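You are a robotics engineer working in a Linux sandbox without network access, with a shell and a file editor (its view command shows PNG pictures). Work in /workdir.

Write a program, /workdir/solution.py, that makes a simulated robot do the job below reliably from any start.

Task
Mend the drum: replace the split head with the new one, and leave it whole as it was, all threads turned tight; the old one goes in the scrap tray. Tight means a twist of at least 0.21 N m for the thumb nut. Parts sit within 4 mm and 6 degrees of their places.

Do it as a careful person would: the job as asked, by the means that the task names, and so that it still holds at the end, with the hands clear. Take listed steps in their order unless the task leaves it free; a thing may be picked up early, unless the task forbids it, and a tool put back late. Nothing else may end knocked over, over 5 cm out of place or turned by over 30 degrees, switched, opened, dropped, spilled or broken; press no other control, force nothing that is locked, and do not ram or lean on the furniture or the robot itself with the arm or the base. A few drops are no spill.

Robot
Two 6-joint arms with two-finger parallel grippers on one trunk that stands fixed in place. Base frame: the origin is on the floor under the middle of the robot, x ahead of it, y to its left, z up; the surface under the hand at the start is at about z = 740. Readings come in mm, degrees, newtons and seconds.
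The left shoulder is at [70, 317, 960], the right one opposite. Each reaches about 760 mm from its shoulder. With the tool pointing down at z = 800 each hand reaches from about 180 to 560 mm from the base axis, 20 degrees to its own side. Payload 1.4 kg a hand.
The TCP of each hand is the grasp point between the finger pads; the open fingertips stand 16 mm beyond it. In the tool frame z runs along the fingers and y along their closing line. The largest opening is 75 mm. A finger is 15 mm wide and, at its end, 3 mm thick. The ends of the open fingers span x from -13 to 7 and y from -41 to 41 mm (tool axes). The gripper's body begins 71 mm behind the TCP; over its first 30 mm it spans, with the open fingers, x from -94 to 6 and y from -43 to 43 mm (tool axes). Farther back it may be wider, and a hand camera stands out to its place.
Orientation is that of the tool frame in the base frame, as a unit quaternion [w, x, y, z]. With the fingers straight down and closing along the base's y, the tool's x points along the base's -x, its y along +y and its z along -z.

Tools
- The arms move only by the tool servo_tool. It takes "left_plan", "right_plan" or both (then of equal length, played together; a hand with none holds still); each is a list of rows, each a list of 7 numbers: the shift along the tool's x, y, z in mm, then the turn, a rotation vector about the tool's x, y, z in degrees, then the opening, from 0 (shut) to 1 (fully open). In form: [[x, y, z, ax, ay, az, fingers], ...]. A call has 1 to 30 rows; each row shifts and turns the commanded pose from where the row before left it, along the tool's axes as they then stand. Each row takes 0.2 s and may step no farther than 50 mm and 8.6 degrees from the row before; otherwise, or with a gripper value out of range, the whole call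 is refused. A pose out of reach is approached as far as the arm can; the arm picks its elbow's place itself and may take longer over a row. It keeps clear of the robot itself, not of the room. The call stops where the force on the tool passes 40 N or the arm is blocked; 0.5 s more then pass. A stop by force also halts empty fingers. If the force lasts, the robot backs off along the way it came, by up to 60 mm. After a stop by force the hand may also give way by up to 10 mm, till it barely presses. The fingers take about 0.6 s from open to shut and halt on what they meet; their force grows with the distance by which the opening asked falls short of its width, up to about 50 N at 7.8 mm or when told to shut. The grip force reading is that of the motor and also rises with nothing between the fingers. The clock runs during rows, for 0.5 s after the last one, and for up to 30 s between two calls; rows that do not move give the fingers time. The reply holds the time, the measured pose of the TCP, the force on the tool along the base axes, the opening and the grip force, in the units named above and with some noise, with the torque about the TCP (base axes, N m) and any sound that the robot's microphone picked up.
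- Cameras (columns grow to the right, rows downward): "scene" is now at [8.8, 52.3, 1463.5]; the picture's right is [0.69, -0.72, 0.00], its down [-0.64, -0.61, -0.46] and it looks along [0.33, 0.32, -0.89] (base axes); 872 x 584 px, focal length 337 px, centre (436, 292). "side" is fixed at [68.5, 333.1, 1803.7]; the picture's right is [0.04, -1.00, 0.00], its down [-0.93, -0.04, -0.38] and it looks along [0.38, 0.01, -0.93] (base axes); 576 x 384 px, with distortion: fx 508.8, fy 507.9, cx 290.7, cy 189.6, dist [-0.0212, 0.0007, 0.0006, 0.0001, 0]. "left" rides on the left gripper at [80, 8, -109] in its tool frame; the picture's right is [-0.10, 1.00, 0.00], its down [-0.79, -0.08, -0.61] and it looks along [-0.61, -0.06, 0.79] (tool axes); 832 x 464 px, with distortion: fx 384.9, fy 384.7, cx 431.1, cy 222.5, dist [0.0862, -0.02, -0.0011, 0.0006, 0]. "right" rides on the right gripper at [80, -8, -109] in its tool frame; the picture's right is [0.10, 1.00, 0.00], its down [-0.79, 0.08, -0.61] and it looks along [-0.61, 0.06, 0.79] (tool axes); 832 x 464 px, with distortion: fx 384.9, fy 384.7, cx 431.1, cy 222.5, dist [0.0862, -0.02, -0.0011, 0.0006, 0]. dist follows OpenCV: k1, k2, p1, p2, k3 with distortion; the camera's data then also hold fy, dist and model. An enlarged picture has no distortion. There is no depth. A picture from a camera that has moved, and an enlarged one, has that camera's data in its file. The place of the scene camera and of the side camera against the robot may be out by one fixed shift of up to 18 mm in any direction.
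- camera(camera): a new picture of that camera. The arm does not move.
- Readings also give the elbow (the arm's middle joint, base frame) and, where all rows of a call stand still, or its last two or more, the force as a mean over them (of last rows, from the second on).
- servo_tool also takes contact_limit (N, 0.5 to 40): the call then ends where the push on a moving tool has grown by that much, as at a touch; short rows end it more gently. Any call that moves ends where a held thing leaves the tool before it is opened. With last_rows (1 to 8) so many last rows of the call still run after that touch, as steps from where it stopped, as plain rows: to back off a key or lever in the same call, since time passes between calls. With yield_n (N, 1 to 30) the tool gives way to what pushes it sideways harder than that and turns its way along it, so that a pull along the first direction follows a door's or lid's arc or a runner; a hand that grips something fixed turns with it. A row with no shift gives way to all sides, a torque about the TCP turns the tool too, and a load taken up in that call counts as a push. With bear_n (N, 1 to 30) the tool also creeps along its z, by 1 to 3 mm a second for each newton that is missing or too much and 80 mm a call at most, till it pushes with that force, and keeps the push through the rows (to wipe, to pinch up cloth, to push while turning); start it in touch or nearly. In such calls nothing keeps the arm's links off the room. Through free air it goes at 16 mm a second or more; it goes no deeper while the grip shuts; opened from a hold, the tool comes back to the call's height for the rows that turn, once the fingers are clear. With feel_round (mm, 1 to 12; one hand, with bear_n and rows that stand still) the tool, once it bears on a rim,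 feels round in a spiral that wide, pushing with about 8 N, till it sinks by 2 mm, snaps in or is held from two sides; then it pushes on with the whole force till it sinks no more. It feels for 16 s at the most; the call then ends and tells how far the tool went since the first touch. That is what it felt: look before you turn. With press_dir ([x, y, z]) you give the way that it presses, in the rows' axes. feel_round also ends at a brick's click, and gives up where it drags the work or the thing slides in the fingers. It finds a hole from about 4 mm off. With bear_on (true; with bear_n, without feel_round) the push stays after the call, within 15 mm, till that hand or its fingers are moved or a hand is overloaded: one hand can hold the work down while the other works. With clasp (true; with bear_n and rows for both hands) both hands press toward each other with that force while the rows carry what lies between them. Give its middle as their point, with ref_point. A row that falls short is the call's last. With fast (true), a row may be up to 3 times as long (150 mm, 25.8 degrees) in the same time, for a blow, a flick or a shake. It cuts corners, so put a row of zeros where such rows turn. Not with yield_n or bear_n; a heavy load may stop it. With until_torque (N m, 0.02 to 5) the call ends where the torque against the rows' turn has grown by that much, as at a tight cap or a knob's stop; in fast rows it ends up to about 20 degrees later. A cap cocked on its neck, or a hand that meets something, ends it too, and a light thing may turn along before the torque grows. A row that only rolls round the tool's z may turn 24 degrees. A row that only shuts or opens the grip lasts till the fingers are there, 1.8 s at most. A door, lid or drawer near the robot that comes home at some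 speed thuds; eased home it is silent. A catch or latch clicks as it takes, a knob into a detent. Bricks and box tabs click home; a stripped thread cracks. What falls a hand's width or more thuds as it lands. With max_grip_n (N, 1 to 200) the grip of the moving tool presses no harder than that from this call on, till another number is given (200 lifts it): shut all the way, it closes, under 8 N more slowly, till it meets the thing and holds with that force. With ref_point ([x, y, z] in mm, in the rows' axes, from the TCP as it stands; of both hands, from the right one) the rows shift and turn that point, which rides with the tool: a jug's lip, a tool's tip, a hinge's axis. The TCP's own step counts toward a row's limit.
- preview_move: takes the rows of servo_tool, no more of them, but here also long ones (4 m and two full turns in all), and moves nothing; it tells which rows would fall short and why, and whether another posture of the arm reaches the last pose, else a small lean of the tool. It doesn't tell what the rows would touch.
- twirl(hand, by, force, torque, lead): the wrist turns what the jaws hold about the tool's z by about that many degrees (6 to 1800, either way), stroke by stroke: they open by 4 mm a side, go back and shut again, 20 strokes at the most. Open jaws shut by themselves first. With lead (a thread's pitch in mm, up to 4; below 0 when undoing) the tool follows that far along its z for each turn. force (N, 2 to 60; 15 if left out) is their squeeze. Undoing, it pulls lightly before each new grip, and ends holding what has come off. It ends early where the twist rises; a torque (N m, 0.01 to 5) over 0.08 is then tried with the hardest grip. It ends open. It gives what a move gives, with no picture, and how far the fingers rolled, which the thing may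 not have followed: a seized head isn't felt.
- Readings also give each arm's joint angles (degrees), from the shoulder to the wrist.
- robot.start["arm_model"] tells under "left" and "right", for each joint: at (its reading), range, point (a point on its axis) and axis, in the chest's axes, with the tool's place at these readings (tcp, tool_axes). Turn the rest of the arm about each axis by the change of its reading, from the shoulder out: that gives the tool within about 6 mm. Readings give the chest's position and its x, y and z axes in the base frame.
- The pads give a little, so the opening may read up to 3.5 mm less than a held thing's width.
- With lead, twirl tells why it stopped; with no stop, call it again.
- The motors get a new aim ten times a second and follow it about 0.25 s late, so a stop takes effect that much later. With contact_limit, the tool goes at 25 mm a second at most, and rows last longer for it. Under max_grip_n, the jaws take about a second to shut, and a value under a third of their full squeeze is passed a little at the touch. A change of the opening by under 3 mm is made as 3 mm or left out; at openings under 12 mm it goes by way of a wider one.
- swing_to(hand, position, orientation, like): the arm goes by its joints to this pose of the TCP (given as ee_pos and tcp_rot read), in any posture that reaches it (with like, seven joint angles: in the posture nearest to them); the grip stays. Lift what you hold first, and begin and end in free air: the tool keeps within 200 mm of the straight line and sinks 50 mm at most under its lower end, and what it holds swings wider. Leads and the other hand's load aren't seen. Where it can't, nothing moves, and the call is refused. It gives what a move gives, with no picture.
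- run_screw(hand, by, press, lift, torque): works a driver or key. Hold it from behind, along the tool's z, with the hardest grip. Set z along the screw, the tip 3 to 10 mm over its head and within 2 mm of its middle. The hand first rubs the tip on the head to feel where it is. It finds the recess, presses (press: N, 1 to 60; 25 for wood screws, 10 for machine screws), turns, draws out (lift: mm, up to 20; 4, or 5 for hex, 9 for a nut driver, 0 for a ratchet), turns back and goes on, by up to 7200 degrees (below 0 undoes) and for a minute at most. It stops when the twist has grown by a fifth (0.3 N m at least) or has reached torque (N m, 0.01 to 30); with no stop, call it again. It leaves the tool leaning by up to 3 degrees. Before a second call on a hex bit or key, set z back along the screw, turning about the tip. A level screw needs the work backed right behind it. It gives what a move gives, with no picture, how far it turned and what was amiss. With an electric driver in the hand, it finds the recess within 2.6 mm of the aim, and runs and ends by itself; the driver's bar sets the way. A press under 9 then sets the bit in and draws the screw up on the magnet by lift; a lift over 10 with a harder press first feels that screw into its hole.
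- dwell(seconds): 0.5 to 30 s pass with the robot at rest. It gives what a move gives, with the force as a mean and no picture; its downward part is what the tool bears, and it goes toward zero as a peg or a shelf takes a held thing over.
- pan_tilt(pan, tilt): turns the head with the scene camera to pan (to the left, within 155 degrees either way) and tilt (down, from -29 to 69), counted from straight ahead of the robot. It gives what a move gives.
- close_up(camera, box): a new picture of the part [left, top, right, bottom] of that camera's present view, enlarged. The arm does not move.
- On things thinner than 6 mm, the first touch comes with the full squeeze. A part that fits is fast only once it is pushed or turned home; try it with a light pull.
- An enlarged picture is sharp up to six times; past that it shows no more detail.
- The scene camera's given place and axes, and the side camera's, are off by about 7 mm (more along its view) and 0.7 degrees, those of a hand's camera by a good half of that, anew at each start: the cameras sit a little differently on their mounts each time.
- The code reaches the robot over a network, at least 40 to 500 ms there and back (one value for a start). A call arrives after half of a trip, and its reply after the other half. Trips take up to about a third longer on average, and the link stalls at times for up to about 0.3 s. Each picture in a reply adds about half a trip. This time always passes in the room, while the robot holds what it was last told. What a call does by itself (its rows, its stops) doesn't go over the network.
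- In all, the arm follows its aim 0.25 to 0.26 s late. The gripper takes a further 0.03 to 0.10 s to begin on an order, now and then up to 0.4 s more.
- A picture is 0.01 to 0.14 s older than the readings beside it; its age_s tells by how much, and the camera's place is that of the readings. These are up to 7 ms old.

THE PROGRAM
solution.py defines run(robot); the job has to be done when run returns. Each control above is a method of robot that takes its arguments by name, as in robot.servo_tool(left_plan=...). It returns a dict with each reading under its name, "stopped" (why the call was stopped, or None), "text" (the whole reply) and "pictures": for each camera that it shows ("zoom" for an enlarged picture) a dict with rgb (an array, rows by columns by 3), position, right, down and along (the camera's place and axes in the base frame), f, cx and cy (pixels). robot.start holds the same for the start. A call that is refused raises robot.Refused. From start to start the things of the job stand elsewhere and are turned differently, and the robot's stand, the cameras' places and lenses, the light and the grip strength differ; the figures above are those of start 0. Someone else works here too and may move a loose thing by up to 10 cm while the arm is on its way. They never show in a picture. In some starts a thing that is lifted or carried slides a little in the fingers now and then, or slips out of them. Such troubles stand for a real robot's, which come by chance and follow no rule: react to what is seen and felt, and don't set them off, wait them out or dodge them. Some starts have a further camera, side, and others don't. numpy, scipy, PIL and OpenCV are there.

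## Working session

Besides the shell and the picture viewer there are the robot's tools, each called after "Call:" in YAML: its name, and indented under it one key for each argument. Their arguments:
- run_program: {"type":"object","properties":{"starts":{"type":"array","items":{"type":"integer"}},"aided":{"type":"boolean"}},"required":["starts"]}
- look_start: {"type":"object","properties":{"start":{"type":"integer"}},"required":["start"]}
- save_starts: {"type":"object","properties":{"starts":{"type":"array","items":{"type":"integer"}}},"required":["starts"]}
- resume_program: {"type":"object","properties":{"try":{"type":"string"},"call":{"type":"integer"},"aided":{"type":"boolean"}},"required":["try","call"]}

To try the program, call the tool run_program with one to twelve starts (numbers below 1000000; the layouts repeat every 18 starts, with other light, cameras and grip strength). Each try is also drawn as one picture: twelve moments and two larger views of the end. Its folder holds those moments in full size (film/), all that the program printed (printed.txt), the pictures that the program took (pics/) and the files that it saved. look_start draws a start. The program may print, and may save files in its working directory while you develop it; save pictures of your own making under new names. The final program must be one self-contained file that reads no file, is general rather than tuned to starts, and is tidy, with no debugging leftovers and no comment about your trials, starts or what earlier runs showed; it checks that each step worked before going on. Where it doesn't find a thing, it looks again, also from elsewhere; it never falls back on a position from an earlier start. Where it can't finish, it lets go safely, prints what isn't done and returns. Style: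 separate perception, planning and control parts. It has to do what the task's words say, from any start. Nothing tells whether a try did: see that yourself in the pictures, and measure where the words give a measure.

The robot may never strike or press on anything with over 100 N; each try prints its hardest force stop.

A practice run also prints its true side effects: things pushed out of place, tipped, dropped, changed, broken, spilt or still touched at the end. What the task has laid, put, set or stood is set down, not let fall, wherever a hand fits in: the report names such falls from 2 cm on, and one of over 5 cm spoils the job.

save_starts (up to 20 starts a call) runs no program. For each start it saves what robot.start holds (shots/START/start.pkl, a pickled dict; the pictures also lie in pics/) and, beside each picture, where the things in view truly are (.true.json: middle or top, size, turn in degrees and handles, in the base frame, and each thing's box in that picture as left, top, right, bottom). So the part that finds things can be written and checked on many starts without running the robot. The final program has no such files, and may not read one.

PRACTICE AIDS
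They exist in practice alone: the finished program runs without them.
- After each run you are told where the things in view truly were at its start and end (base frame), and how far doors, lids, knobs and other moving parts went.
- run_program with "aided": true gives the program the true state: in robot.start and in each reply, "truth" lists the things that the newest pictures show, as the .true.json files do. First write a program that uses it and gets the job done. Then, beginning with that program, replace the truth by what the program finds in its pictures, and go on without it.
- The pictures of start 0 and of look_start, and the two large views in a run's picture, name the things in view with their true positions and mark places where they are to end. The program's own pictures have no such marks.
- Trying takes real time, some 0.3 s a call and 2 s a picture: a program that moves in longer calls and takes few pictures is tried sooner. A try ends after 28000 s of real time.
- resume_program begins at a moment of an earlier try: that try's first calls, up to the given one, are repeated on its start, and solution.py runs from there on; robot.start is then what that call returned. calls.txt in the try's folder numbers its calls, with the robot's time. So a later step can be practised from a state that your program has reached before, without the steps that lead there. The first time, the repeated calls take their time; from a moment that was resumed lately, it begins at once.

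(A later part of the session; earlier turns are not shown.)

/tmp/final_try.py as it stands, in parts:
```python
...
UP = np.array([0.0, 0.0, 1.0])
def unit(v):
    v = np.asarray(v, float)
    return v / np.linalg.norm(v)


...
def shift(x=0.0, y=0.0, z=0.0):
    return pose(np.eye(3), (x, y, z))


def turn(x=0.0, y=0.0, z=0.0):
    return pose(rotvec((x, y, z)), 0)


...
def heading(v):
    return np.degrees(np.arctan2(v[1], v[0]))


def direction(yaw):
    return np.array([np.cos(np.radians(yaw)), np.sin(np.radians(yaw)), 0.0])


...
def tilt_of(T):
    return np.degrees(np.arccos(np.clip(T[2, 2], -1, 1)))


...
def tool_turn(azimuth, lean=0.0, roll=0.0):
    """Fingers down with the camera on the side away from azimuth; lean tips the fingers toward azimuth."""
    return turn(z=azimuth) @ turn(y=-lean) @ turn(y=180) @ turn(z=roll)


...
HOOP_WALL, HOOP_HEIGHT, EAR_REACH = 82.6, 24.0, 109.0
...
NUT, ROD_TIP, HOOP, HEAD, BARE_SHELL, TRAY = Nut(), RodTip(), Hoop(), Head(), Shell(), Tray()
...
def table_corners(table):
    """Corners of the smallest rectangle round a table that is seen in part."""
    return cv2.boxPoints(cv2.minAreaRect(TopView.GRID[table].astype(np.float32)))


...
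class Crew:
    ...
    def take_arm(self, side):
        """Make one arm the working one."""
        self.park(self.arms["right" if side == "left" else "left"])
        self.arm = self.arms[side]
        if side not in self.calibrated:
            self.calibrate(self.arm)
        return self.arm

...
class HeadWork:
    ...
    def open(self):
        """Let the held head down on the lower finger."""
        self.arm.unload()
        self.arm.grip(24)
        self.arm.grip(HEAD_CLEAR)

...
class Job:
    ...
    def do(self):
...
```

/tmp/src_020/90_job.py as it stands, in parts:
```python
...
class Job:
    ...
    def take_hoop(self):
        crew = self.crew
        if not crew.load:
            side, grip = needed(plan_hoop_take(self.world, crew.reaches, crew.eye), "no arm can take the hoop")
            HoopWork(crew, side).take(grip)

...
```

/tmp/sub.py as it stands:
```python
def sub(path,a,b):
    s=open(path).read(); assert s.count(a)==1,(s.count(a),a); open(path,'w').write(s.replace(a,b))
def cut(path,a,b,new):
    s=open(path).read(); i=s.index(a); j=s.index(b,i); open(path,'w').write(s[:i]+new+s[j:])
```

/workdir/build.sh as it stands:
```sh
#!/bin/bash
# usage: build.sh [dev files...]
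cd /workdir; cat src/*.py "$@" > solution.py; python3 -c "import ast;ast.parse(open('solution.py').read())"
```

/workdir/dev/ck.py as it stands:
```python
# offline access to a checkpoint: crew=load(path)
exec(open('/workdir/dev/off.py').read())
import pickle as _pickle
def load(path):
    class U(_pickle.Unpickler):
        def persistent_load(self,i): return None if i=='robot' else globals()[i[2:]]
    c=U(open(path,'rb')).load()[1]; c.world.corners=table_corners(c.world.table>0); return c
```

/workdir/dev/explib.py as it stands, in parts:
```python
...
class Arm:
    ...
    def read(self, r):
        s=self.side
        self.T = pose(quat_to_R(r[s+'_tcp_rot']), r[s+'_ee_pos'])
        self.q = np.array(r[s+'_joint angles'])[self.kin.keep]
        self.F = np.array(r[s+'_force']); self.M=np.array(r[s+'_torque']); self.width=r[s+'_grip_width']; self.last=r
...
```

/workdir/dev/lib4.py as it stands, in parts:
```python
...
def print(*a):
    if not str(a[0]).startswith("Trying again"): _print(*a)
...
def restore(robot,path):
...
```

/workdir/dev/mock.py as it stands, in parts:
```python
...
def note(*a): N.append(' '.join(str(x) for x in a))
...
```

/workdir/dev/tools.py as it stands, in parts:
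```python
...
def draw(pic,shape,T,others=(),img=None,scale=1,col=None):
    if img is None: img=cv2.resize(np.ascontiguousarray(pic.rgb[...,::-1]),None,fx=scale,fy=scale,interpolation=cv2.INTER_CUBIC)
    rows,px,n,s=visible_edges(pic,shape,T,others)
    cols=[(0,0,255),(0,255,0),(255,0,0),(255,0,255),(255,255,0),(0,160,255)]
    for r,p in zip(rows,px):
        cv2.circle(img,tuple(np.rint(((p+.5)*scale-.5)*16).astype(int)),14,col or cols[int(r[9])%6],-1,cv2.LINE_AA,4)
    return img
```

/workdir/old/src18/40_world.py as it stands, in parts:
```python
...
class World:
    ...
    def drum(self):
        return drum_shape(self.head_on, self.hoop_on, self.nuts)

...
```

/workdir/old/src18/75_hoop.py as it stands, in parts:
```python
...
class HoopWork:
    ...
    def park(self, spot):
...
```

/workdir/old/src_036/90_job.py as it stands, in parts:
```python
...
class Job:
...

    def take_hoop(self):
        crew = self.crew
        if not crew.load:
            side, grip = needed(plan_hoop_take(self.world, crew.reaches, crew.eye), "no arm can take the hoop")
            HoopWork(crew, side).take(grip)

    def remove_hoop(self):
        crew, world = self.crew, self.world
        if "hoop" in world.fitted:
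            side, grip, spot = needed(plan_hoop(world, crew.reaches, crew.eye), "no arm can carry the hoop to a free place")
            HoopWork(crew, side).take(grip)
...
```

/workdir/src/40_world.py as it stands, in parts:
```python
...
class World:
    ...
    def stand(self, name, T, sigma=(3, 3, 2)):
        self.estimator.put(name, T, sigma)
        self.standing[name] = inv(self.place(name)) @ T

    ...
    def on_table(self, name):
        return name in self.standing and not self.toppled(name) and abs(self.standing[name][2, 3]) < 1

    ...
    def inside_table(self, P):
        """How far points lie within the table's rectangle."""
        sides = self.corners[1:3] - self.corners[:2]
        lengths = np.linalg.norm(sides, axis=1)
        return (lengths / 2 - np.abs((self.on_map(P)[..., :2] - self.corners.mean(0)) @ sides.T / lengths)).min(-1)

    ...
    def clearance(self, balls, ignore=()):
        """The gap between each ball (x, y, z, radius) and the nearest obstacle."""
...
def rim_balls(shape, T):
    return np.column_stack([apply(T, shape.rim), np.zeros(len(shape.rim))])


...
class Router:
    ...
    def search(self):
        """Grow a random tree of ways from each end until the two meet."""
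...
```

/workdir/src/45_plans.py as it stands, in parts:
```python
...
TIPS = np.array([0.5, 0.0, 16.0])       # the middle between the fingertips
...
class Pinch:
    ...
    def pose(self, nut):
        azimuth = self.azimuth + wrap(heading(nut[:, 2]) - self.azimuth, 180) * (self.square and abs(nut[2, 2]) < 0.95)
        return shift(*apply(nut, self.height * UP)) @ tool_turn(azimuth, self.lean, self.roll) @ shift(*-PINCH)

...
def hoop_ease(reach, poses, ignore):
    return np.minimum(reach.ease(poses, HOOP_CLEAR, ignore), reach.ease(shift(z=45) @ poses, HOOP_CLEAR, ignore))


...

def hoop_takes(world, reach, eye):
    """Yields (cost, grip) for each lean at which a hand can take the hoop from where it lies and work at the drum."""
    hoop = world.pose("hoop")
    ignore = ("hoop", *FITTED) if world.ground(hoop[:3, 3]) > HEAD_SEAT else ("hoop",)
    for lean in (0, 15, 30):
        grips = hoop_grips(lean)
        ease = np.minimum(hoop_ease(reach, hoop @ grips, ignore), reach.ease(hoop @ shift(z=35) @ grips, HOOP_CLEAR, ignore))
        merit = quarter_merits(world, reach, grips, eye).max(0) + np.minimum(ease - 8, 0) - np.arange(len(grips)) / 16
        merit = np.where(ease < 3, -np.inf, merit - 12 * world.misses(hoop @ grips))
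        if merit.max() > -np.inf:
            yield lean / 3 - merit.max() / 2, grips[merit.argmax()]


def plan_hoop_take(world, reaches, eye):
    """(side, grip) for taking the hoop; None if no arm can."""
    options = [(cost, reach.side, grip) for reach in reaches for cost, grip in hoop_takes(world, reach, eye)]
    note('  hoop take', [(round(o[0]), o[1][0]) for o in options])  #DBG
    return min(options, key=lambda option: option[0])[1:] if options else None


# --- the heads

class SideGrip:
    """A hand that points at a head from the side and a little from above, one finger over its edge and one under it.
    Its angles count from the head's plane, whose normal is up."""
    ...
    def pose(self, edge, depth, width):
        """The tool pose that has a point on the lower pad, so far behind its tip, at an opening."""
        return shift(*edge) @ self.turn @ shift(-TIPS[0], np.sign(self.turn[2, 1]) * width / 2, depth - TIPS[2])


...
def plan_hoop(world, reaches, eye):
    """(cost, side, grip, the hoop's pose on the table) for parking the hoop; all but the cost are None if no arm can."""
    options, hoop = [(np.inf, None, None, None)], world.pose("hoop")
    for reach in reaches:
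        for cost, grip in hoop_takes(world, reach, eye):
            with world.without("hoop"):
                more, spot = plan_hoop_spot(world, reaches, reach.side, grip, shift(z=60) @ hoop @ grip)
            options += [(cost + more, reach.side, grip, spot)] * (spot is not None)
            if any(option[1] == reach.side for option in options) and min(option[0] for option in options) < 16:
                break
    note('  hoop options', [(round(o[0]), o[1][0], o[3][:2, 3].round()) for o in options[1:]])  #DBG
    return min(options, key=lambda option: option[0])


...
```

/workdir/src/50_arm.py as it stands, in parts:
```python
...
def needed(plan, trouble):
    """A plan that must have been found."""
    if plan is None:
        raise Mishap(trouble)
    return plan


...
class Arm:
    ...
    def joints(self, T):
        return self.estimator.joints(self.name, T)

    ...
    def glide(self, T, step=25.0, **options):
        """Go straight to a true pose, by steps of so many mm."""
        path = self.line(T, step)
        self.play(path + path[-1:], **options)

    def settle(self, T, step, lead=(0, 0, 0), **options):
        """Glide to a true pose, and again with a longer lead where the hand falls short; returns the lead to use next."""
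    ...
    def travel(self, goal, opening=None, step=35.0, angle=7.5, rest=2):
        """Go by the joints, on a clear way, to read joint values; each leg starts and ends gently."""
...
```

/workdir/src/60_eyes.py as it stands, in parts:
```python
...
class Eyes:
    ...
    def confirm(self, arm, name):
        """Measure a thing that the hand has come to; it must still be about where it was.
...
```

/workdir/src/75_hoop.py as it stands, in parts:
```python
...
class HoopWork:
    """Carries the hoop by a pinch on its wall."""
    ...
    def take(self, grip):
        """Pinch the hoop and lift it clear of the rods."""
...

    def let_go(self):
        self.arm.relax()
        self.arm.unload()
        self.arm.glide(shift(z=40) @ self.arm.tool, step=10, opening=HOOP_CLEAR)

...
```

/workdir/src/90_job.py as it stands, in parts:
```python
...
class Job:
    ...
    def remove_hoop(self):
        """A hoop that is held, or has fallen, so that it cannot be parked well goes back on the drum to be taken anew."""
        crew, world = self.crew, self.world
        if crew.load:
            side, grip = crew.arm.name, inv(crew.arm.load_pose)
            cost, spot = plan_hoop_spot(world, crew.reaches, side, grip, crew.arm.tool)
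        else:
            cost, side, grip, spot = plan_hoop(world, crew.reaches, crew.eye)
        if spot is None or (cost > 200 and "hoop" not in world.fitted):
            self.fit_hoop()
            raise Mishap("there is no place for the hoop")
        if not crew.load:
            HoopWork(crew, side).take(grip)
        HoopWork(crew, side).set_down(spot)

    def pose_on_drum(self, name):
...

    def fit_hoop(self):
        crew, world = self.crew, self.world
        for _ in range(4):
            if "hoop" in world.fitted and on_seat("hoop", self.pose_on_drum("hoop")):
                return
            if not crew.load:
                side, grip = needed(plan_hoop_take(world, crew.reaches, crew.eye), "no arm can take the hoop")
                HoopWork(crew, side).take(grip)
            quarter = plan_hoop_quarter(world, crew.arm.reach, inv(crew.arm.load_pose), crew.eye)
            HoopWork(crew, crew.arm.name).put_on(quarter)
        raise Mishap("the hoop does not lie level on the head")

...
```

```bash
cd /workdir && sed -n '/^class Reach/,$p' src/40_world.py | grep -v '#DBG$' | sed -n 1,165p; sed -n '/^def free_places/,/^def nut_spots/p' src/45_plans.py | head -32; for r in runs/03[389]_*; do echo -n "${r: -3} "; grep "hoop options" $r/notes.txt | sed -n 2p | sed 's/array//g; s/  */ /g; s/hoop options//' | cut -c1-110; done 2>/dev/null | tail -24
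```

```text
class Reach:
    """Which poses one arm can take and how clear of everything it then is."""

    HAND = np.array([(-4, 0, 2, 16), (-12, 0, -20, 26), (-28, 0, -46, 40), (-44, 0, -88, 62), (-44, 0, -135, 48),
                     (30, 0, -130, 28), (*HAND_CAMERA, 35)], float)

    def __init__(self, world, side, kin):
        self.world, self.side, self.kin = world, side, kin
        self.load = np.zeros((0, 4))                        # balls of a held thing in the tool's frame
        self.other_arm = np.zeros((0, 4))

    def holding(self, balls=()):
        """This arm as it would be with another load, or with none."""
        other = copy.copy(self)
        other.load = np.reshape(balls, (-1, 4))
        return other

    def joints(self, T):
        return self.world.estimator.joints(self.side, T)

    def tool(self, q):
        return self.world.estimator.tool(self.side, q)

    def balls(self, q, width, as_read=False):
        """Balls in the base frame for the hand, its load and the forearm, at rows of joint values."""
        T = self.kin.forward(q) if as_read else self.tool(q)
        hand = np.vstack([hand_balls(width), self.load])
        _, elbow, first, wrist = self.kin.frames(q)[0]
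        links = np.stack([wrist, first, (2 * first + elbow) / 3, (first + 2 * elbow) / 3, elbow], -2)
        P = np.concatenate([hand[:, :3] @ np.swapaxes(T[..., :3, :3], -1, -2) + T[..., None, :3, 3], links], -2)
        radii = np.broadcast_to(np.r_[hand[:, 3], 44, 44, 40, 40, 45], P.shape[:-1])
        return np.concatenate([P, radii[..., None]], -1)

    def bulk(self, q):
        """(centres, radii) of balls that fill the whole arm, for what it hides from the scene camera."""
        T, points = self.tool(q), self.kin.frames(q)[0]
        hand = self.HAND[:, :3] @ np.swapaxes(T[..., :3, :3], -1, -2) + T[..., None, :3, 3]
        links = [np.linspace(a, b, n, axis=-2) for a, b, n in zip(points[:-1], points[1:], (6, 7, 3))]
        return np.concatenate([hand, *links], -2), np.r_[self.HAND[:, 3], np.full(16, 44)]

    def hidden_share(self, poses, points, eye):
        """For each tool pose, the share of some points that the arm hides from an eye."""
        centres, radii = self.bulk(self.joints(np.asarray(poses)))
        rays = (eye - points) / np.linalg.norm(eye - points, axis=-1, keepdims=True)
        beside = np.linalg.norm(np.cross(centres[..., None, :] - points, rays), axis=-1)
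        return (beside < radii[:, None]).any(-2).mean(-1)

    def room(self, q, width, ignore=(), margin=3.0):
        """Least gap for each row of joint values; far below zero where they are out of reach."""
        q = np.asarray(q)
        gaps = np.full(q.shape[:-1], -999.0)
        ok = self.kin.margin(q) > margin
        if ok.any():
            balls = self.balls(q[ok], width)
            gap = np.minimum(self.world.clearance(balls, ignore), body_clearance(self.balls(q[ok], width, as_read=True)))
            for x in self.other_arm:
                gap = np.minimum(gap, np.linalg.norm(balls[..., :3] - x[:3], axis=-1) - balls[..., 3] - x[3])
            hand, upper_arm = balls[:, :-5], np.linspace(self.kin.base, balls[:, -1, :3], 4)[:3, :, None]
            own = np.linalg.norm(hand[..., :3] - upper_arm, axis=-1).min(0) - hand[..., 3] - 50
            gaps[ok] = np.minimum(gap.min(-1), own.min(-1))
        return gaps

    def ease(self, poses, width, ignore=()):
        """How freely the arm takes each tool pose: its gap to things and to its joints' limits, 15 at the most."""
        q = self.joints(np.asarray(poses))
        return np.minimum(np.minimum(self.room(q, width, ignore), self.kin.margin(q) - 2), 15)

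    def goes_plainly(self, start, goal):
        """Whether the shut hand gets from one pose to another without a detour."""
        return Router(self, *self.joints(np.array([start, goal])), 0, 10).plain() is not None

    def route(self, start, goal, width):
        """Joint values to pass through on a clear way from start to goal; None if no way is found."""
        for gap in (32.0, 20.0, 10.0, 3.0):
            router = Router(self, start, goal, width, gap)
            stops = router.plain() if gap > 20 else router.find()
            if stops:
                return stops[1:]
        return None


class Router:
    """Finds a way in joint space that keeps a gap to everything; near its ends it may be as close as they are."""

    WEIGHTS = np.array([1, 1, 1, 0.5, 0.5, 0.35])

    def __init__(self, reach, start, goal, width, gap):
        self.reach, self.kin, self.width, self.gap = reach, reach.kin, width, gap
        self.ends = np.array([start, goal])
        self.end_rooms = reach.room(self.ends, width, margin=-20)
        self.end_places = self.kin.forward(self.ends)[:, :3, 3]
        self.margin = min(self.kin.margin(self.ends).min() - 1, 2)

    def clear(self, q):
        away = np.linalg.norm(self.kin.forward(q)[..., None, :3, 3] - self.end_places, axis=-1)
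        need = np.minimum((self.end_rooms - 3 + 0.2 * away).min(-1), self.gap)
        return self.reach.room(q, self.width, margin=self.margin) >= need

    def passable(self, *stops):
        return all(self.clear(np.linspace(a, b, int(np.abs(b - a).max() / 2.5) + 6)).all() for a, b in zip(stops[:-1], stops[1:]))

    def lifted(self, q, rise):
        T = self.kin.forward(q)
        inward = -direction(heading(T[:3, 3] - self.kin.base))
        for pull in (0, 40, 80, 140, -40, -80) if rise else ():
            high = self.kin.inverse(shift(*(rise * UP + pull * inward)) @ T)
            if self.kin.margin(high) > 2:
                return [high]
        return []

    def plain(self):
        """A way up, across and down; None if none of these is clear."""
        start, goal = self.ends
        for a, b in sorted(itertools.product((0, 40, 90, 160), repeat=2), key=sum):
            stops = [start, *self.lifted(start, a), *self.lifted(goal, b), goal]
            if self.passable(*stops):
                return stops
        return None

    def find(self):
        return self.plain() or self.shortened(self.search())

    def search(self):
        """Grow a random tree of ways from each end until the two meet."""
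        rng = np.random.default_rng(0)
        trees = [[[end]] + [[end, q] for q in self.lifted(end, 40) if self.passable(end, q)] for end in self.ends]

        def nearest(tree, targets):
            gaps = np.linalg.norm((targets[:, None] - [way[-1] for way in tree]) * self.WEIGHTS, axis=-1)
            return [tree[k] for k in gaps.argmin(1)], gaps.min(1)

        for _ in range(60):
            noise = rng.normal(0, (25, 35, 35, 12, 15, 60), (40, 6)) * rng.random((40, 1))
            noise[:, 3] -= noise[:, 1] + noise[:, 2]
            targets = self.ends[0] + rng.random((40, 1)) * (self.ends[1] - self.ends[0]) + noise
            for tree in trees:
                ways, gaps = nearest(tree, targets)
                tips = np.array([way[-1] for way in ways])
                steps = np.linspace(tips, tips + (targets - tips) * np.minimum(12 / gaps, 1)[:, None], 7)[1:]
                tree += [way + [q] for way, q, ok in zip(ways, steps[-1], self.clear(steps).all(0)) if ok]
            ways, gaps = nearest(trees[1], np.array([way[-1] for way in trees[0][-60:]]))
            for k in np.argsort(gaps)[:3]:
                first, second = trees[0][-60:][k], ways[k]
                if self.passable(first[-1], second[-1]):
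                    return first + second[::-1]
        return None

    def shortened(self, stops):
        if stops is None:
            return None
        out, k = [stops[0]], 0
        while k < len(stops) - 1:
            k = next((j for j in range(len(stops) - 1, k + 1, -1) if self.passable(stops[k], stops[j])), k + 1)
            out.append(stops[k])
        return out
def free_places(world, radius, height, near, keep_out=()):
    """Bare places on the table for a round thing, the handiest first.
    keep_out holds balls for the room that later steps need; places within it come last."""
    places = np.dstack([TopView.GRID, np.full(TopView.CELLS, TABLE)])[::3, ::3].reshape(-1, 3)
    edge = TopView.lookup(world.table, world.on_map(places)) - radius
    balls = np.column_stack([places + 15 * UP, np.full(len(places), radius)])
    gap = np.minimum(world.clearance(balls, ["table"]), body_clearance(balls)) - 35
    bare = (edge > 12) & (gap > -25) & (np.abs(apply(inv(world.place("tray")), places)).max(1) > TRAY_HALF)
    places, edge, gap = places[bare], edge[bare], gap[bare]
    for x in (x for x in keep_out if x[2] - x[3] < TABLE + height + 40):
        beside = np.hypot(*(places - x[:3]).T[:2]) - radius
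        gap = np.minimum(gap, corner_distance(beside - 15, x[2] - TABLE - height) - x[3] - 12)
    cost = np.linalg.norm(places - near, axis=1) - 3 * np.minimum(edge, 70) - 3 * np.minimum(gap, 30) - 12 * np.minimum(gap, 0)
    return places[np.lexsort([cost, gap <= -25])]


def spots(reach, places, grips, width, apart=80.0):
    """Yields places where a held thing can be set down, well apart, each with its free tool poses, the best first.
    grips(place) lists the tool poses to choose from."""
    places = places[np.linalg.norm(places - reach.kin.base, axis=1) < 760]
    while len(places):
        poses = np.array(grips(places[0]))
        ease = np.minimum(reach.ease(poses, width, ["table"]), reach.ease(shift(z=50) @ poses, width))
        ease = np.minimum(ease, 12) * (reach.holding().ease(poses, width) > 2)
        if ease.max() > 8:
            yield places[0], poses[ease > 8][np.argsort(-ease[ease > 8], kind="stable")]
        places = places[np.linalg.norm(places - places[0], axis=1) > (apart if ease.max() > 8 else 15)]


def nut_spots(world, reach, load_pose, near, keep_out):
240   [(48, 'r', ([ 376., -606.])), (53, 'r', ([ 376., -606.])), (57, 'r', ([ 376., -606.]))]
241   [(6, 'l', ([544., 186.])), (55, 'r', ([ 364., -546.]))]
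242   [(5, 'l', ([664., 342.])), (59, 'r', ([ 484., -462.]))]
243   [(5, 'l', ([688., 342.])), (51, 'r', ([ 364., -558.]))]
244   [(51, 'r', ([ 412., -474.])), (53, 'r', ([ 412., -474.])), (58, 'r', ([ 412., -474.]))]
245   [(14, 'l', ([688., 366.])), (60, 'r', ([ 472., -498.]))]
246   [(13, 'l', ([664., 306.])), (53, 'r', ([ 304., -570.]))]
247   [(-2, 'l', ([520., 198.])), (57, 'r', ([ 400., -510.]))]
248   [(2, 'l', ([688., 354.])), (55, 'r', ([ 304., -570.]))]
249   [(0, 'l', ([676., 330.])), (56, 'r', ([ 424., -486.]))]
250   [(-2, 'l', ([508., 186.])), (57, 'r', ([ 376., -558.]))]
251   [(0, 'l', ([472., 78.])), (-1, 'r', ([484., 90.]))]
252   [(-10, 'l', ([388., 786.]))]
253   [(-2, 'l', ([652., 330.])), (54, 'r', ([ 460., -474.]))]
254   [(-13, 'l', ([316., 198.])), (-10, 'r', ([316., 198.]))]
255   [(2, 'l', ([508., 186.])), (58, 'r', ([ 412., -486.]))]
256   [(-2, 'l', ([664., 294.])), (-7, 'r', ([ 376., -558.]))]
257   [(4, 'l', ([532., 162.])), (-8, 'r', ([ 520., -174.]))]
258   [(50, 'r', ([ 376., -630.])), (54, 'r', ([ 376., -630.])), (59, 'r', ([ 376., -630.]))]
259   [(13, 'l', ([544., 186.])), (53, 'r', ([ 364., -570.]))]
260   [(3, 'l', ([664., 330.])), (53, 'r', ([ 472., -474.]))]
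261   [(8, 'l', ([688., 354.])), (54, 'r', ([ 376., -546.]))]
262   [(50, 'r', ([ 412., -486.])), (-6, 'r', ([ 376., -558.]))]
263   [(59, 'r', ([ 472., -498.])), (5, 'r', ([ 352., -606.]))]
```

```bash
cd /workdir && export OMP_NUM_THREADS=1 OPENBLAS_NUM_THREADS=1; grep -n -A6 "^def tool_turn" src/*.py; grep -n "SECTIONS =" -A3 src/20_shapes.py; grep -n "^TIPS\|^PINCH\|^HOOP_WALL\|HOOP_WALL," src/*.py | head; sed -n '/    def travel/,/    def wind/p' src/50_arm.py | grep -v '#DBG$' | head -120
```

```text
src/00_geometry.py:110:def tool_turn(azimuth, lean=0.0, roll=0.0):
src/00_geometry.py-111-    """Fingers down with the camera on the side away from azimuth; lean tips the fingers toward azimuth."""
src/00_geometry.py-112-    return turn(z=azimuth) @ turn(y=-lean) @ turn(y=180) @ turn(z=roll)
src/00_geometry.py-113-
src/00_geometry.py-114-
src/00_geometry.py-115-def axis_rot(axis, angle):
src/00_geometry.py-116-    """Rotation matrices about a coordinate axis for an array of angles in radians."""
166:    SECTIONS = ((16, -5, 2.7), (1.5, -18, 5.2), (-11, -27, 7.4), (-48, -62, 22.4), (-62, -94, 22.8))  # z, -x end, thickness
167-
168-    def __init__(self, width):
169-        self.half = width / 2
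src/20_shapes.py:13:HOOP_WALL, HOOP_HEIGHT, EAR_REACH = 82.6, 24.0, 109.0
src/45_plans.py:7:PINCH = np.array([-1.0, 0.0, 10.0])     # where the pads take a small thing, in the tool's frame
src/45_plans.py:8:TIPS = np.array([0.5, 0.0, 16.0])       # the middle between the fingertips
src/45_plans.py:260:    at = shift(HOOP_WALL, 0, 10.5 + 5 * np.sin(np.radians(lean)))
    def travel(self, goal, opening=None, step=35.0, angle=7.5, rest=2):
        """Go by the joints, on a clear way, to read joint values; each leg starts and ends gently."""
        self._anchor()
        opening = self.opening if opening is None else opening
        stops = self.reach.route(self.aim, goal, max(self.width, opening)) if self.kin.margin(goal) > 0 else None
        path = [self.aim]
        for stop in needed(stops, f"the {self.name} arm finds no clear way"):
            poses = self.kin.forward(np.linspace(path[-1], stop, 9))
            moves = np.array([untwist(inv(a) @ b) for a, b in zip(poses[:-1], poses[1:])])
            count = int(8 * max(np.linalg.norm(moves[:, :3], axis=1).max() / step,
                                np.linalg.norm(moves[:, 3:], axis=1).max() / angle)) + 2
            path += list(path[-1] + np.outer(gentle_shares(count), stop - path[-1]))
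        self.play(path[1:] + [goal] * rest, opening, free=True)

    def relax(self):
        """Stop pressing on anything: aim at where the hand is."""
        self.aim, self.way = self.q.copy(), np.zeros(6)
        self._send([self.q + self.sag], self.opening)

    def back_off(self):
        """Raise what is held a little; or open the empty fingers and draw them back, by another way where one is barred."""
        if self.load:
            goals = [shift(z=np.clip(TABLE + 170 - self.tool[2, 3], 10, 40)) @ self.tool]
        else:
            self.grip(min(self.width + 16, self.FULL_WIDTH))
            goals = [self.tool @ shift(z=-30), shift(z=30) @ self.tool] * bool(self.tool[2, 3] < TABLE + 200)
        for T in goals:
            if self.kin.margin(self.joints(T)) > 0:
                with contextlib.suppress(Mishap):
                    self.glide(T, step=6)
                    return

    def hoist(self, rise, step, drift=(0, 0, 0), **options):
        """Raise the hand, and again where the arm sags under its load."""
        goal = shift(*drift) @ shift(z=rise) @ self.tool
        top = goal[2, 3]
        for _ in range(3):
            self.glide(goal, step, **options)
            if top - self.tool[2, 3] < 7:
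                return
            goal, options = shift(z=top - self.tool[2, 3]) @ goal, {}
        raise Mishap(f"the {self.load} does not come up")

    def lower(self, T, early=14.0):
        """Go down to a true pose and on past it until the hand is held back; returns whether it was, about there."""
        for beyond in (6, 10, 14, 18):
            self.glide(shift(z=-beyond) @ T, step=3)
            if self.tool[2, 3] - T[2, 3] + beyond > 5:
                return self.tool[2, 3] - T[2, 3] < early
        return False

    def grip(self, opening):
        """Set the fingers' opening in mm with the arm at rest."""
        self._send([self.command], opening)
```

```bash
cd /workdir && export OMP_NUM_THREADS=1 OPENBLAS_NUM_THREADS=1; python3 - <<'E'
exec(open('/tmp/sub.py').read())
p='src/45_plans.py'
sub(p,'''def hoop_takes(world, reach, eye):
    """Yields (cost, grip) for each lean at which a hand can take the hoop from where it lies and work at the drum."""
    hoop = world.pose("hoop")
''','''def hoop_takes(world, reach, eye, hoop):
    """Yields (cost, grip) for each lean at which a hand can take the hoop from a pose and work at the drum."""
''')
sub(p,'''    options = [(cost, reach.side, grip) for reach in reaches for cost, grip in hoop_takes(world, reach, eye)]
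''','''    hoop = world.pose("hoop")
    options = [(cost, reach.side, grip) for reach in reaches for cost, grip in hoop_takes(world, reach, eye, hoop)]
''')
sub(p,'''        for cost, grip in hoop_takes(world, reach, eye):
''','''        for cost, grip in hoop_takes(world, reach, eye, hoop):
''')
sub(p,'''

# --- the heads
''','''

def plan_hoop_draw(world, reaches, eye):
    """(side, tool pose, shift), both in the hoop's frame, for shut fingers that reach into a hoop which lies too far off
    and draw it to where it can be taken; None if no arm can."""
    hoop, options = world.pose("hoop"), []
    for reach, length, way in itertools.product(reaches, (50, 80, 110), range(0, 360, 20)):
        pull = -length * direction(way)
        stages = np.array([hoop @ shift(*(share * pull)) for share in (0, 0.5, 1)])
        balls = np.vstack([rim_balls(HOOP, T) for T in stages[1:]])
        room = min(world.clearance(balls, ["table", "hoop"]).min(), world.inside_table(stages[2, :3, 3]) - HOOP_WALL, 30)
        hooks = np.array([shift(*(8 * UP - 52 * direction(way))) @ tool_turn(way, lean, roll) @ shift(*-TIPS)
                          for lean in (0, 15, 30, 42) for roll in (90, -90)])
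        ease = hoop_ease(reach, stages[:, None] @ shift(z=15) @ hooks, ["hoop"]).min(0)
        if room > 5 and ease.max() > 3:
            options += [(cost - room - ease.max(), reach.side, hooks[ease.argmax()], pull)
                        for cost, _ in hoop_takes(world, reach, eye, stages[2])]
    note('  hoop draw', [(round(o[0]), o[1][0], round(180 - tilt_of(o[2])), (hoop[:3, :3] @ o[3])[:2].round()) for o in sorted(options, key=lambda o: o[0])[:2]])  #DBG
    return min(options, key=lambda option: option[0])[1:] if options else None


# --- the heads
''')
sub('src/75_hoop.py','''    def let_go(self):''','''    def draw(self, hook, pull):
        """Reach into the hoop with the shut fingers and draw it over the table; they start a little short of its wall."""
        arm, world = self.arm, self.world
        arm.travel(arm.joints(shift(z=45) @ world.pose("hoop") @ hook), 0)
        self.eyes.confirm(arm, "hoop")
        hoop = world.pose("hoop")
        lead = arm.settle(hoop @ hook, 6, free=True)
        arm.glide(shift(*lead) @ hoop @ shift(*(pull + 10 * unit(pull))) @ hook, step=4)
        world.stand("hoop", hoop @ shift(*pull), (8, 8, 10))
        arm.glide(shift(z=45) @ world.pose("hoop") @ hook, step=8)
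        self.eyes.confirm(arm, "hoop")

    def let_go(self):''')
sub('src/90_job.py','''            if not crew.load:
                side, grip = needed(plan_hoop_take(world, crew.reaches, crew.eye), "no arm can take the hoop")
                HoopWork(crew, side).take(grip)
''','''            if not crew.load:
                self.take_hoop()
''')
sub('src/90_job.py','''    def fit_hoop(self):''','''    def take_hoop(self):
        """A hoop that lies where no arm can take it is first drawn nearer."""
        crew, world = self.crew, self.world
        if world.on_table("hoop") and not plan_hoop_take(world, crew.reaches, crew.eye):
            side, hook, pull = needed(plan_hoop_draw(world, crew.reaches, crew.eye), "the hoop is out of reach")
            HoopWork(crew, side).draw(hook, pull)
        side, grip = needed(plan_hoop_take(world, crew.reaches, crew.eye), "no arm can take the hoop")
        HoopWork(crew, side).take(grip)

    def fit_hoop(self):''')
E
sed -n '/    def glide/,/    def travel/p' src/50_arm.py | grep -v '#DBG$' | head -60; grep -n "hoop_takes" -r dev/*.py | head -3; cat dev/x_resume.py | head -20
```

```text
    def glide(self, T, step=25.0, **options):
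        """Go straight to a true pose, by steps of so many mm."""
        path = self.line(T, step)
        self.play(path + path[-1:], **options)

    def settle(self, T, step, lead=(0, 0, 0), **options):
        """Glide to a true pose, and again with a longer lead where the hand falls short; returns the lead to use next."""
        for _ in range(5):
            self.glide(T @ shift(*lead), step, **options)
            miss, options = self.miss(T), {}
            lead = np.clip(lead - 0.3 * miss, -7, 7)
            if np.linalg.norm(miss) < 4.5 and miss[2] < 3:
                break
        if np.linalg.norm(miss) > 7 or miss[2] > 4.5:
            raise Mishap("the fingers did not get round what they should grip")
        return lead

    def wind(self, T, drop, radius, turns):
        """Go down from a true pose on a narrow helix, so that a hole finds its pin."""
        shares = np.linspace(0, 1, 8 * turns + 1)[1:]
        poses = [shift(*(radius * min(3 * s, 1) * direction(360 * turns * s) - drop * s * UP)) @ T for s in shares]
        self.play(list(self.joints(np.array(poses + [shift(z=-drop) @ T] * 2))))

    def travel(self, goal, opening=None, step=35.0, angle=7.5, rest=2):

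def main(robot):
    global plan_righting
    job=restore(robot,'/workdir/runs/025_start66/ck_6.pkl')
    real=plan_righting; state={'left':2}
    def fake(world,reaches,name):
        if state['left'] and 50<tilt_of(world.pose(name))<110:
            state['left']-=1; note('FORCED none'); return None
        return real(world,reaches,name)
    plan_righting=fake
    any_=plan_any_pinch
    def skewed(world,reaches,name):
        nut=world.pose(name); want=(45,85)[state['left']]; options=[]
        for reach in reaches:
            ps=[Pinch(reach.side,heading(nut[:,2])+s*want+k,lean,KNOB_FOOT-3,False) for s in (-1,1) for k in (0,180) for lean in (0,15,30)]
            options+=zip(pinch_ease(world,reach,name,ps),ps)
        return max(options,key=lambda o:o[0])[1]
    globals()['plan_any_pinch']=skewed
    def step():
        if NUTS[0] not in job.world.fitted: NutCarry(job.crew,0).fetch()
```

```bash
cd /workdir && export OMP_NUM_THREADS=1 OPENBLAS_NUM_THREADS=1; python3 - <<'E'
exec(open('/tmp/sub.py').read())
sub('src/75_hoop.py','''arm.glide(shift(*lead) @ hoop @ shift(*(pull + 10 * unit(pull))) @ hook, step=4)''','''arm.glide(hoop @ shift(*(pull + 10 * unit(pull))) @ hook @ shift(*lead), step=4)''')
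sub('src/45_plans.py','''stages[:, None] @ shift(z=15) @ hooks, ["hoop"]).min(0)''','''stages[:, None] @ hooks, ["table", "hoop"]).min(0)''')
E
cat > dev/mc_draw.py <<'E'
exec(open('/workdir/dev/ck.py').read())
rng=np.random.default_rng(1)
for s in (242,243,245,246,248,249,253,260,261,256)[int(sys.argv[1])::2]:
    run=glob.glob(f'/workdir/runs/03[89]_start{s}')[0]; out=[]
    for trial in range(8):
        c=load(f'{run}/ck_5.pkl'); W=c.world; W.missed=[]; T0=W.pose('hoop')
        for k in range(200):
            d=rng.uniform(70,100)*direction(rng.uniform(-90,90)); T=shift(*d)@T0@turn(z=rng.uniform(-30,30)); balls=rim_balls(HOOP,T)
            if W.clearance(balls,['table','hoop']).min()>8 and W.inside_table(T[:3,3])>70: break
        else: continue
        W.stand('hoop',T)
        if plan_hoop_take(W,c.reaches,c.eye): out.append('ok'); continue
        t=time.time(); r=plan_hoop_draw(W,c.reaches,c.eye)
        out.append(f'NO{T[:2,3].round()}' if not r else '%d/%d(%.0fs)'%(180-tilt_of(r[1]),np.linalg.norm(r[2]),time.time()-t))
    print(s,*out,flush=True)
E
(timeout 560 python3 dev/mc_draw.py 0 > /tmp/a.txt 2>&1 & timeout 560 python3 dev/mc_draw.py 1 > /tmp/b.txt 2>&1; wait); sort -n /tmp/a.txt /tmp/b.txt | cut -c1-220
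cat > dev/x_draw.py <<'E'

def main(robot):
    import glob,re
    for run in glob.glob('/workdir/runs/03[89]_*')+glob.glob('/workdir/runs/041_*'):
        m=re.search(r'CHECKPOINT 5 \d+ .* t (\S+) real',open(run+'/notes.txt').read())
        if m and abs(float(m[1])-robot.start['t'])<0.3 and run[-3:] in '261 260 249 266 246': break
    else: raise SystemExit('no checkpoint')
    job=restore(robot,run+'/ck_5.pkl'); crew,W=job.crew,job.world
    if getattr(W,'corners',None) is None: W.corners=table_corners(W.table>0)
    hoop=W.pose('hoop'); arm=crew.take_arm('left' if hoop[1,3]>0 else 'right'); way=heading(hoop[:3,3]-arm.kin.base)+{'261':-20,'260':0,'249':15}.get(run[-3:],0)
    T=shift(*(hoop[:3,3]+10*UP-112*direction(way)))@tool_turn(way,40,90)@shift(*-TIPS)
    arm.travel(arm.joints(shift(z=45)@T),0); arm.glide(T,step=8); T=shift(*(122*direction(way)))@T; arm.glide(T,step=6); arm.glide(shift(z=45)@T@shift(z=-20),step=10); crew.park(arm)
    note('PUSHED',run,hoop[:2,3],way)
    job.steps=job.steps[:1]; job.do()
E
bash build.sh dev/lib4.py dev/x_draw.py; grep -H "CHECKPOINT 5" runs/039_start26[01]/notes.txt runs/038_start24[69]/notes.txt
```

```text
242 30/80(1s) 30/110(1s) 42/80(1s) NO[713. 410.] ok 30/110(1s) 30/80(1s) NO[739. 411.]
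243 42/79(1s) 42/110(1s) 30/50(0s) 42/50(0s) 42/80(0s) 30/80(1s) 42/109(1s) 42/80(0s)
245 42/80(1s) 42/110(1s) 42/109(1s) 42/80(0s) 42/110(1s) 30/110(1s) 42/79(1s) 42/49(1s)
246 42/80(1s) 42/79(1s) 42/110(1s) 42/110(1s) 42/109(1s) 42/79(1s) 42/50(1s) 42/109(1s)
248 42/109(0s) 42/80(0s) 42/80(1s) 42/110(0s) 42/80(1s) 42/110(1s) 42/110(1s) 42/110(0s)
249 ok 42/49(0s) ok 42/49(0s) 30/80(1s) 30/80(1s) 42/110(1s) 42/80(1s)
253 30/50(0s) 42/110(1s) 30/110(1s) ok 30/80(1s) 42/110(1s) 42/50(0s) 30/79(1s)
256 ok ok ok ok ok ok ok ok
260 30/50(0s) 30/80(1s) 42/80(1s) 30/50(1s) 30/50(1s) 30/80(1s) 42/110(1s) 30/80(1s)
261 NO[694. 434.] 42/80(1s) 42/109(1s) 42/110(1s) 42/110(1s) NO[742. 430.] NO[747. 417.] 42/80(1s)
runs/039_start260/notes.txt:CHECKPOINT 5 510 put the hoop back t 925.7 real 1403
runs/039_start261/notes.txt:CHECKPOINT 5 511 put the hoop back t 1151.6 real 1573
runs/038_start246/notes.txt:CHECKPOINT 5 559 put the hoop back t 1004.0 real 1597
runs/038_start249/notes.txt:CHECKPOINT 5 495 put the hoop back t 922.5 real 1511
```

Call:
resume_program:
  try: "039_start260"
  call: 510
  aided: true

```text
start 260: the program ran to its end; ended at 1088 s after 96 calls; force stops 0; side effects: none; picture: runs/042_start260/film.png
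truly, at the start (base frame, mm): new head middle [646.0, 101.0, 779.0], turned -155.0 degrees; drum hoop middle [417.0, 7.0, 821.0], turned -135.0 degrees; thumb nut middle [417.0, -92.0, 831.0], turned -135.0 degrees; thumb nut middle [516.0, 7.0, 831.0], turned -135.0 degrees; thumb nut middle [417.0, 106.0, 831.0], turned -135.0 degrees; thumb nut middle [318.0, 7.0, 831.0], turned -135.0 degrees; split head middle [417.0, 7.0, 809.0], turned -135.0 degrees; scrap tray top [273.0, -304.0, 744.0], turned -126.0 degrees; small drum shell middle [417.0, 7.0, 783.0], turned -135.0 degrees; scrap tray middle [273.0, -304.0, 755.0], turned -126.0 degrees
truly, at the end (base frame, mm): new head middle [424.0, 1.0, 809.0], turned 174.0 degrees; drum hoop middle [425.0, 0.0, 821.0], turned -136.0 degrees; thumb nut middle [481.0, -176.0, 758.0], turned -99.0 degrees; thumb nut middle [498.0, 133.0, 758.0], turned -150.0 degrees; thumb nut middle [438.0, 183.0, 758.0], turned -123.0 degrees; thumb nut middle [315.0, -99.0, 758.0], turned -173.0 degrees; split head middle [275.0, -336.0, 752.0], turned -163.0 degrees; scrap tray top [273.0, -304.0, 744.0], turned -126.0 degrees; scrap tray middle [273.0, -304.0, 755.0], turned -126.0 degrees
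The drum is mended.
```

```bash
cd /workdir; grep -v "core\|look drum\|look .* nut\|look tray" runs/042_start260/notes.txt | cut -c1-170 | head -40
```

```text
   route 0 32.0
   travel l miss [-0.26  0.32 -0.2   0.1   0.11 -0.13] fr [0.22 0.71 0.43 0.35 0.4  0.23] sag [ 0.06  0.07 -0.15 -0.2  -0.08  0.06]
   route 0 32.0
   travel l miss [ 0.16  0.03  0.08  0.26 -0.07 -0.04] fr [0.25 0.71 0.44 0.39 0.41 0.24] sag [ 0.08  0.07 -0.15 -0.17 -0.09  0.05]
PUSHED /workdir/runs/039_start260 [661.53 330.42] 2.904728427208624
CHECKPOINT 9 517 put the hoop back t 948.5 real 17
  hoop take [(-3, 'l'), (3, 'l'), (3, 'l')]
  hoop take [(-3, 'l'), (3, 'l'), (3, 'l')]
   route 0 32.0
   travel l miss [ 0.18  0.52 -0.75  0.96  0.43 -0.23] fr [0.22 0.78 0.53 0.3  0.35 0.27] sag [ 0.1   0.12 -0.21 -0.11 -0.05  0.03]
 look hoop l 0.4 # 520 sup 0.04 n 260 sur 0 d [-0.1 -0.5  0.2  0. ] est [661.5 330.4] 63.7 true [754, 334, 752] -76 0
 look hoop l 6 # 520 sup 0.06 n 249 sur 0 d [-0.7 -2.8 -0.1 -0.3] est [661.5 330.4] 63.7 true [754, 334, 752] -76 0
 look hoop s 0.4 # 522 sup 0.07 n 292 sur 10 d [ 2.  -4.1  0.7 -0.1] est [661.5 330.4] 63.7 true [754, 334, 752] -76 0
 look hoop s 6 # 522 sup 0.11 n 328 sur 55 d [41.1 20.6  0.8  3.9] est [661.5 330.4] 63.7 true [754, 334, 752] -76 0
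MISHAP # 522 confirm < enter < take < take_hoop < fit_hoop | the hoop is not seen where it was
   anchor moved [ 0.06  0.08  0.31 -0.64 -0.06  0.06]
   route 0 32.0
   travel l miss [ 0.16 -0.05  0.54  0.11 -0.27  0.41] fr [0.24 0.79 0.61 0.3  0.31 0.33] sag [ 0.11  0.12 -0.15 -0.11 -0.08  0.07]
 look old head s 0.4 # 540 sup 0.60 n 271 sur 0 d [-0.2 -0.2  0.3  0. ] est [ 274.8 -334.9] 0.0 true [275, -336, 752] -163 0
 fallen hoop # 542 sup 0.69 n 592 sur 0 est [752.8 338.9 752.2] tilt 0 toward 31 true [754, 334, 752] -76 0
 fallen hoop # 543 sup 0.70 n 594 sur 0 est [752.7 338.9 752.4] tilt 0 toward 31 true [754, 334, 752] -76 0
  hoop take []
  hoop draw [(-48, 'l', 30, array([-110.,    2.])), (-48, 'l', 42, array([-104.,  -36.]))]
   route 0 32.0
   travel l miss [-0.01 -0.08  0.05  0.11  0.42 -0.12] fr [0.24 0.78 0.61 0.29 0.24 0.32] sag [ 0.11  0.11 -0.15 -0.1  -0.03  0.06]
 look hoop l 0.4 # 547 sup 0.53 n 242 sur 2 d [ 1.4 -1.5  1.6 -0.4] est [752.7 338.9] 58.9 true [754, 334, 752] -76 0
   settle miss [ 1.81 -5.07  2.2 ] lead [0 0 0]
   settle miss [-0.8  -1.75  0.69] lead [-0.54  1.52 -0.66]
 look hoop l 0.4 # 553 sup 0.63 n 237 sur 16 d [ 12.5 -29.4   0.9  -2.7] est [643.7 342. ] 58.5 true [676, 331, 752] -79 0
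MISHAP # 553 confirm < draw < take_hoop < fit_hoop | the hoop has moved
   route 0 32.0
   travel l miss [ 0.04  0.23 -0.03  0.37 -0.33 -0.04] fr [0.25 0.72 0.52 0.35 0.24 0.32] sag [ 0.11  0.12 -0.2  -0.07 -0.03  0.05]
 look old head s 0.4 # 571 sup 0.59 n 272 sur 0 d [-0.  -0.1  0.2  0. ] est [ 274.6 -335.2] 0.0 true [275, -336, 752] -163 0
 look hoop s 0.4 # 573 sup 0.77 n 563 sur 2 d [-0.9 -1.   0.1  0.2] est [673.6 337.5] 55.9 true [676, 331, 752] -79 0
  hoop take [(0, 'l'), (4, 'l')]
  hoop take [(0, 'l'), (4, 'l')]
   route 0 32.0
   travel l miss [-0.17  0.57 -0.8   0.88  0.01 -0.11] fr [0.28 0.81 0.61 0.35 0.24 0.34] sag [ 0.1   0.18 -0.26 -0.07 -0.03  0.04]
 look hoop l 0.4 # 576 sup 0.55 n 241 sur 4 d [-0.8 -1.2 -1.  -0. ] est [674.  336.5] 56.0 true [676, 331, 752] -79 0
   settle miss [-0.45  0.56  1.7 ] lead [0 0 0]
```

View /workdir/runs/042_start260/film.png

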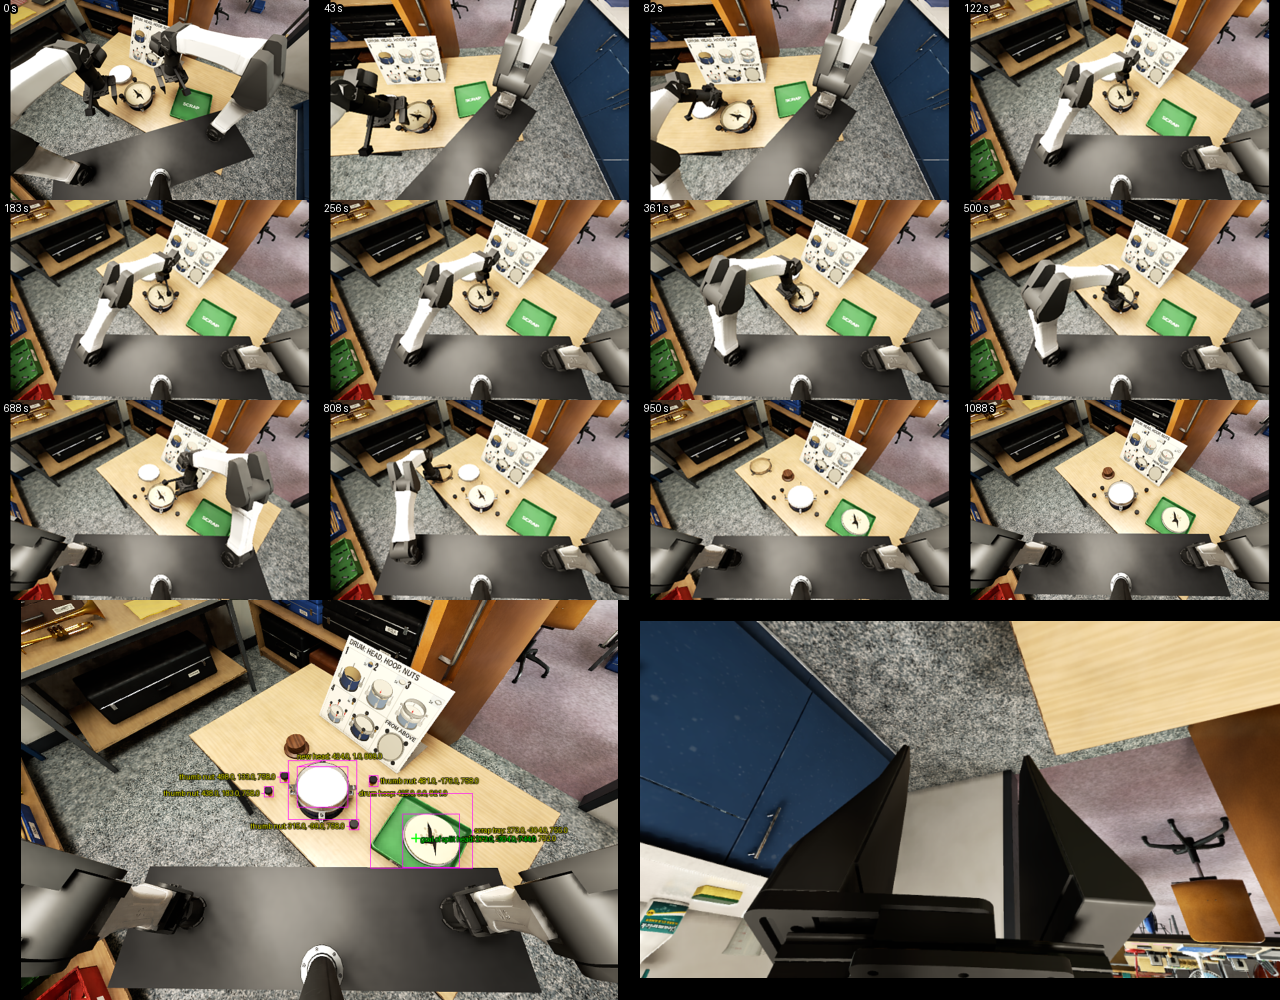

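```bash
cd /workdir && python3 - <<'E'
import pickle,numpy as np
L=pickle.load(open('runs/042_start260/log.pkl','rb'))
for k,(n,kw,r) in enumerate(L):
    c=510+k
    if 545<=c<=554:
        t=r.get('truth'); t=t['things'] if isinstance(t,dict) else t or []
        print(c,n,len(kw.get('left_plan',[])),r.get('left_ee_pos'),r.get('left_force'),r.get('left_grip_width'),r.get('stopped'),[x['centre'] for x in t if x['name']=='drum hoop'])
E
ls runs/042_start260/*.jpg | sed -n 1,40p | xargs -n1 basename | tr '\n' ' '; python3 -c "
import cv2,numpy as np
cv2.imwrite('/tmp/d.png',np.hstack([cv2.imread('/workdir/runs/042_start260/o%04d.jpg'%n) for n in (547,553)]))"
```

```text
545 servo_tool 30 [688.8, 348.2, 815.6] [-12.3, -1.1, 0.4] 0.0 None [[754.0, 334.0, 752.0]]
546 servo_tool 3 [693.4, 333.1, 806.6] [-7.9, 1.1, 1.1] 0.0 None [[754.0, 334.0, 752.0]]
547 camera 0 None None None None [[754.0, 334.0, 752.0]]
548 servo_tool 9 [691.6, 336.8, 758.7] [-4.6, 0.4, 1.5] 0.0 None [[754.0, 334.0, 752.0]]
549 servo_tool 2 [693.6, 334.1, 761.7] [-6.6, 0.7, 1.7] 0.0 None [[754.0, 334.0, 752.0]]
550 servo_tool 30 [593.6, 336.2, 778.8] [5.4, -1.1, -0.6] 0.0 None [[681.0, 331.0, 752.0]]
551 servo_tool 1 [593.6, 336.4, 778.6] [4.3, -0.4, 0.6] 0.0 None [[681.0, 331.0, 752.0]]
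552 servo_tool 7 [587.1, 336.1, 805.9] [-1.0, 0.1, -1.4] 0.0 None [[676.0, 331.0, 752.0]]
553 camera 0 None None None None [[676.0, 331.0, 752.0]]
554 servo_tool 1 [587.0, 335.9, 805.2] [-4.5, 0.8, -0.4] 0.0 None [[676.0, 331.0, 752.0]]
o0520.jpg o0520_6.jpg o0522.jpg o0522_6.jpg o0529.jpg o0531.jpg o0533.jpg o0534.jpg o0536.jpg o0538.jpg o0540.jpg o0542x.jpg o0543x.jpg o0547.jpg o0553.jpg o0560.jpg o0562.jpg o0564.jpg o0565.jpg o0567.jpg o0569.jpg o0571.jpg o0573.jpg o0576.jpg o0580h.jpg o0582.jpg o0585h.jpg o0586.jpg o0586s.jpg o0588.jpg o0588s.jpg o0591.jpg o0591s.jpg o0594.jpg o0594s.jpg o0597.jpg o0597s.jpg o0600.jpg o0600s.jpg o0605.jpg 
```

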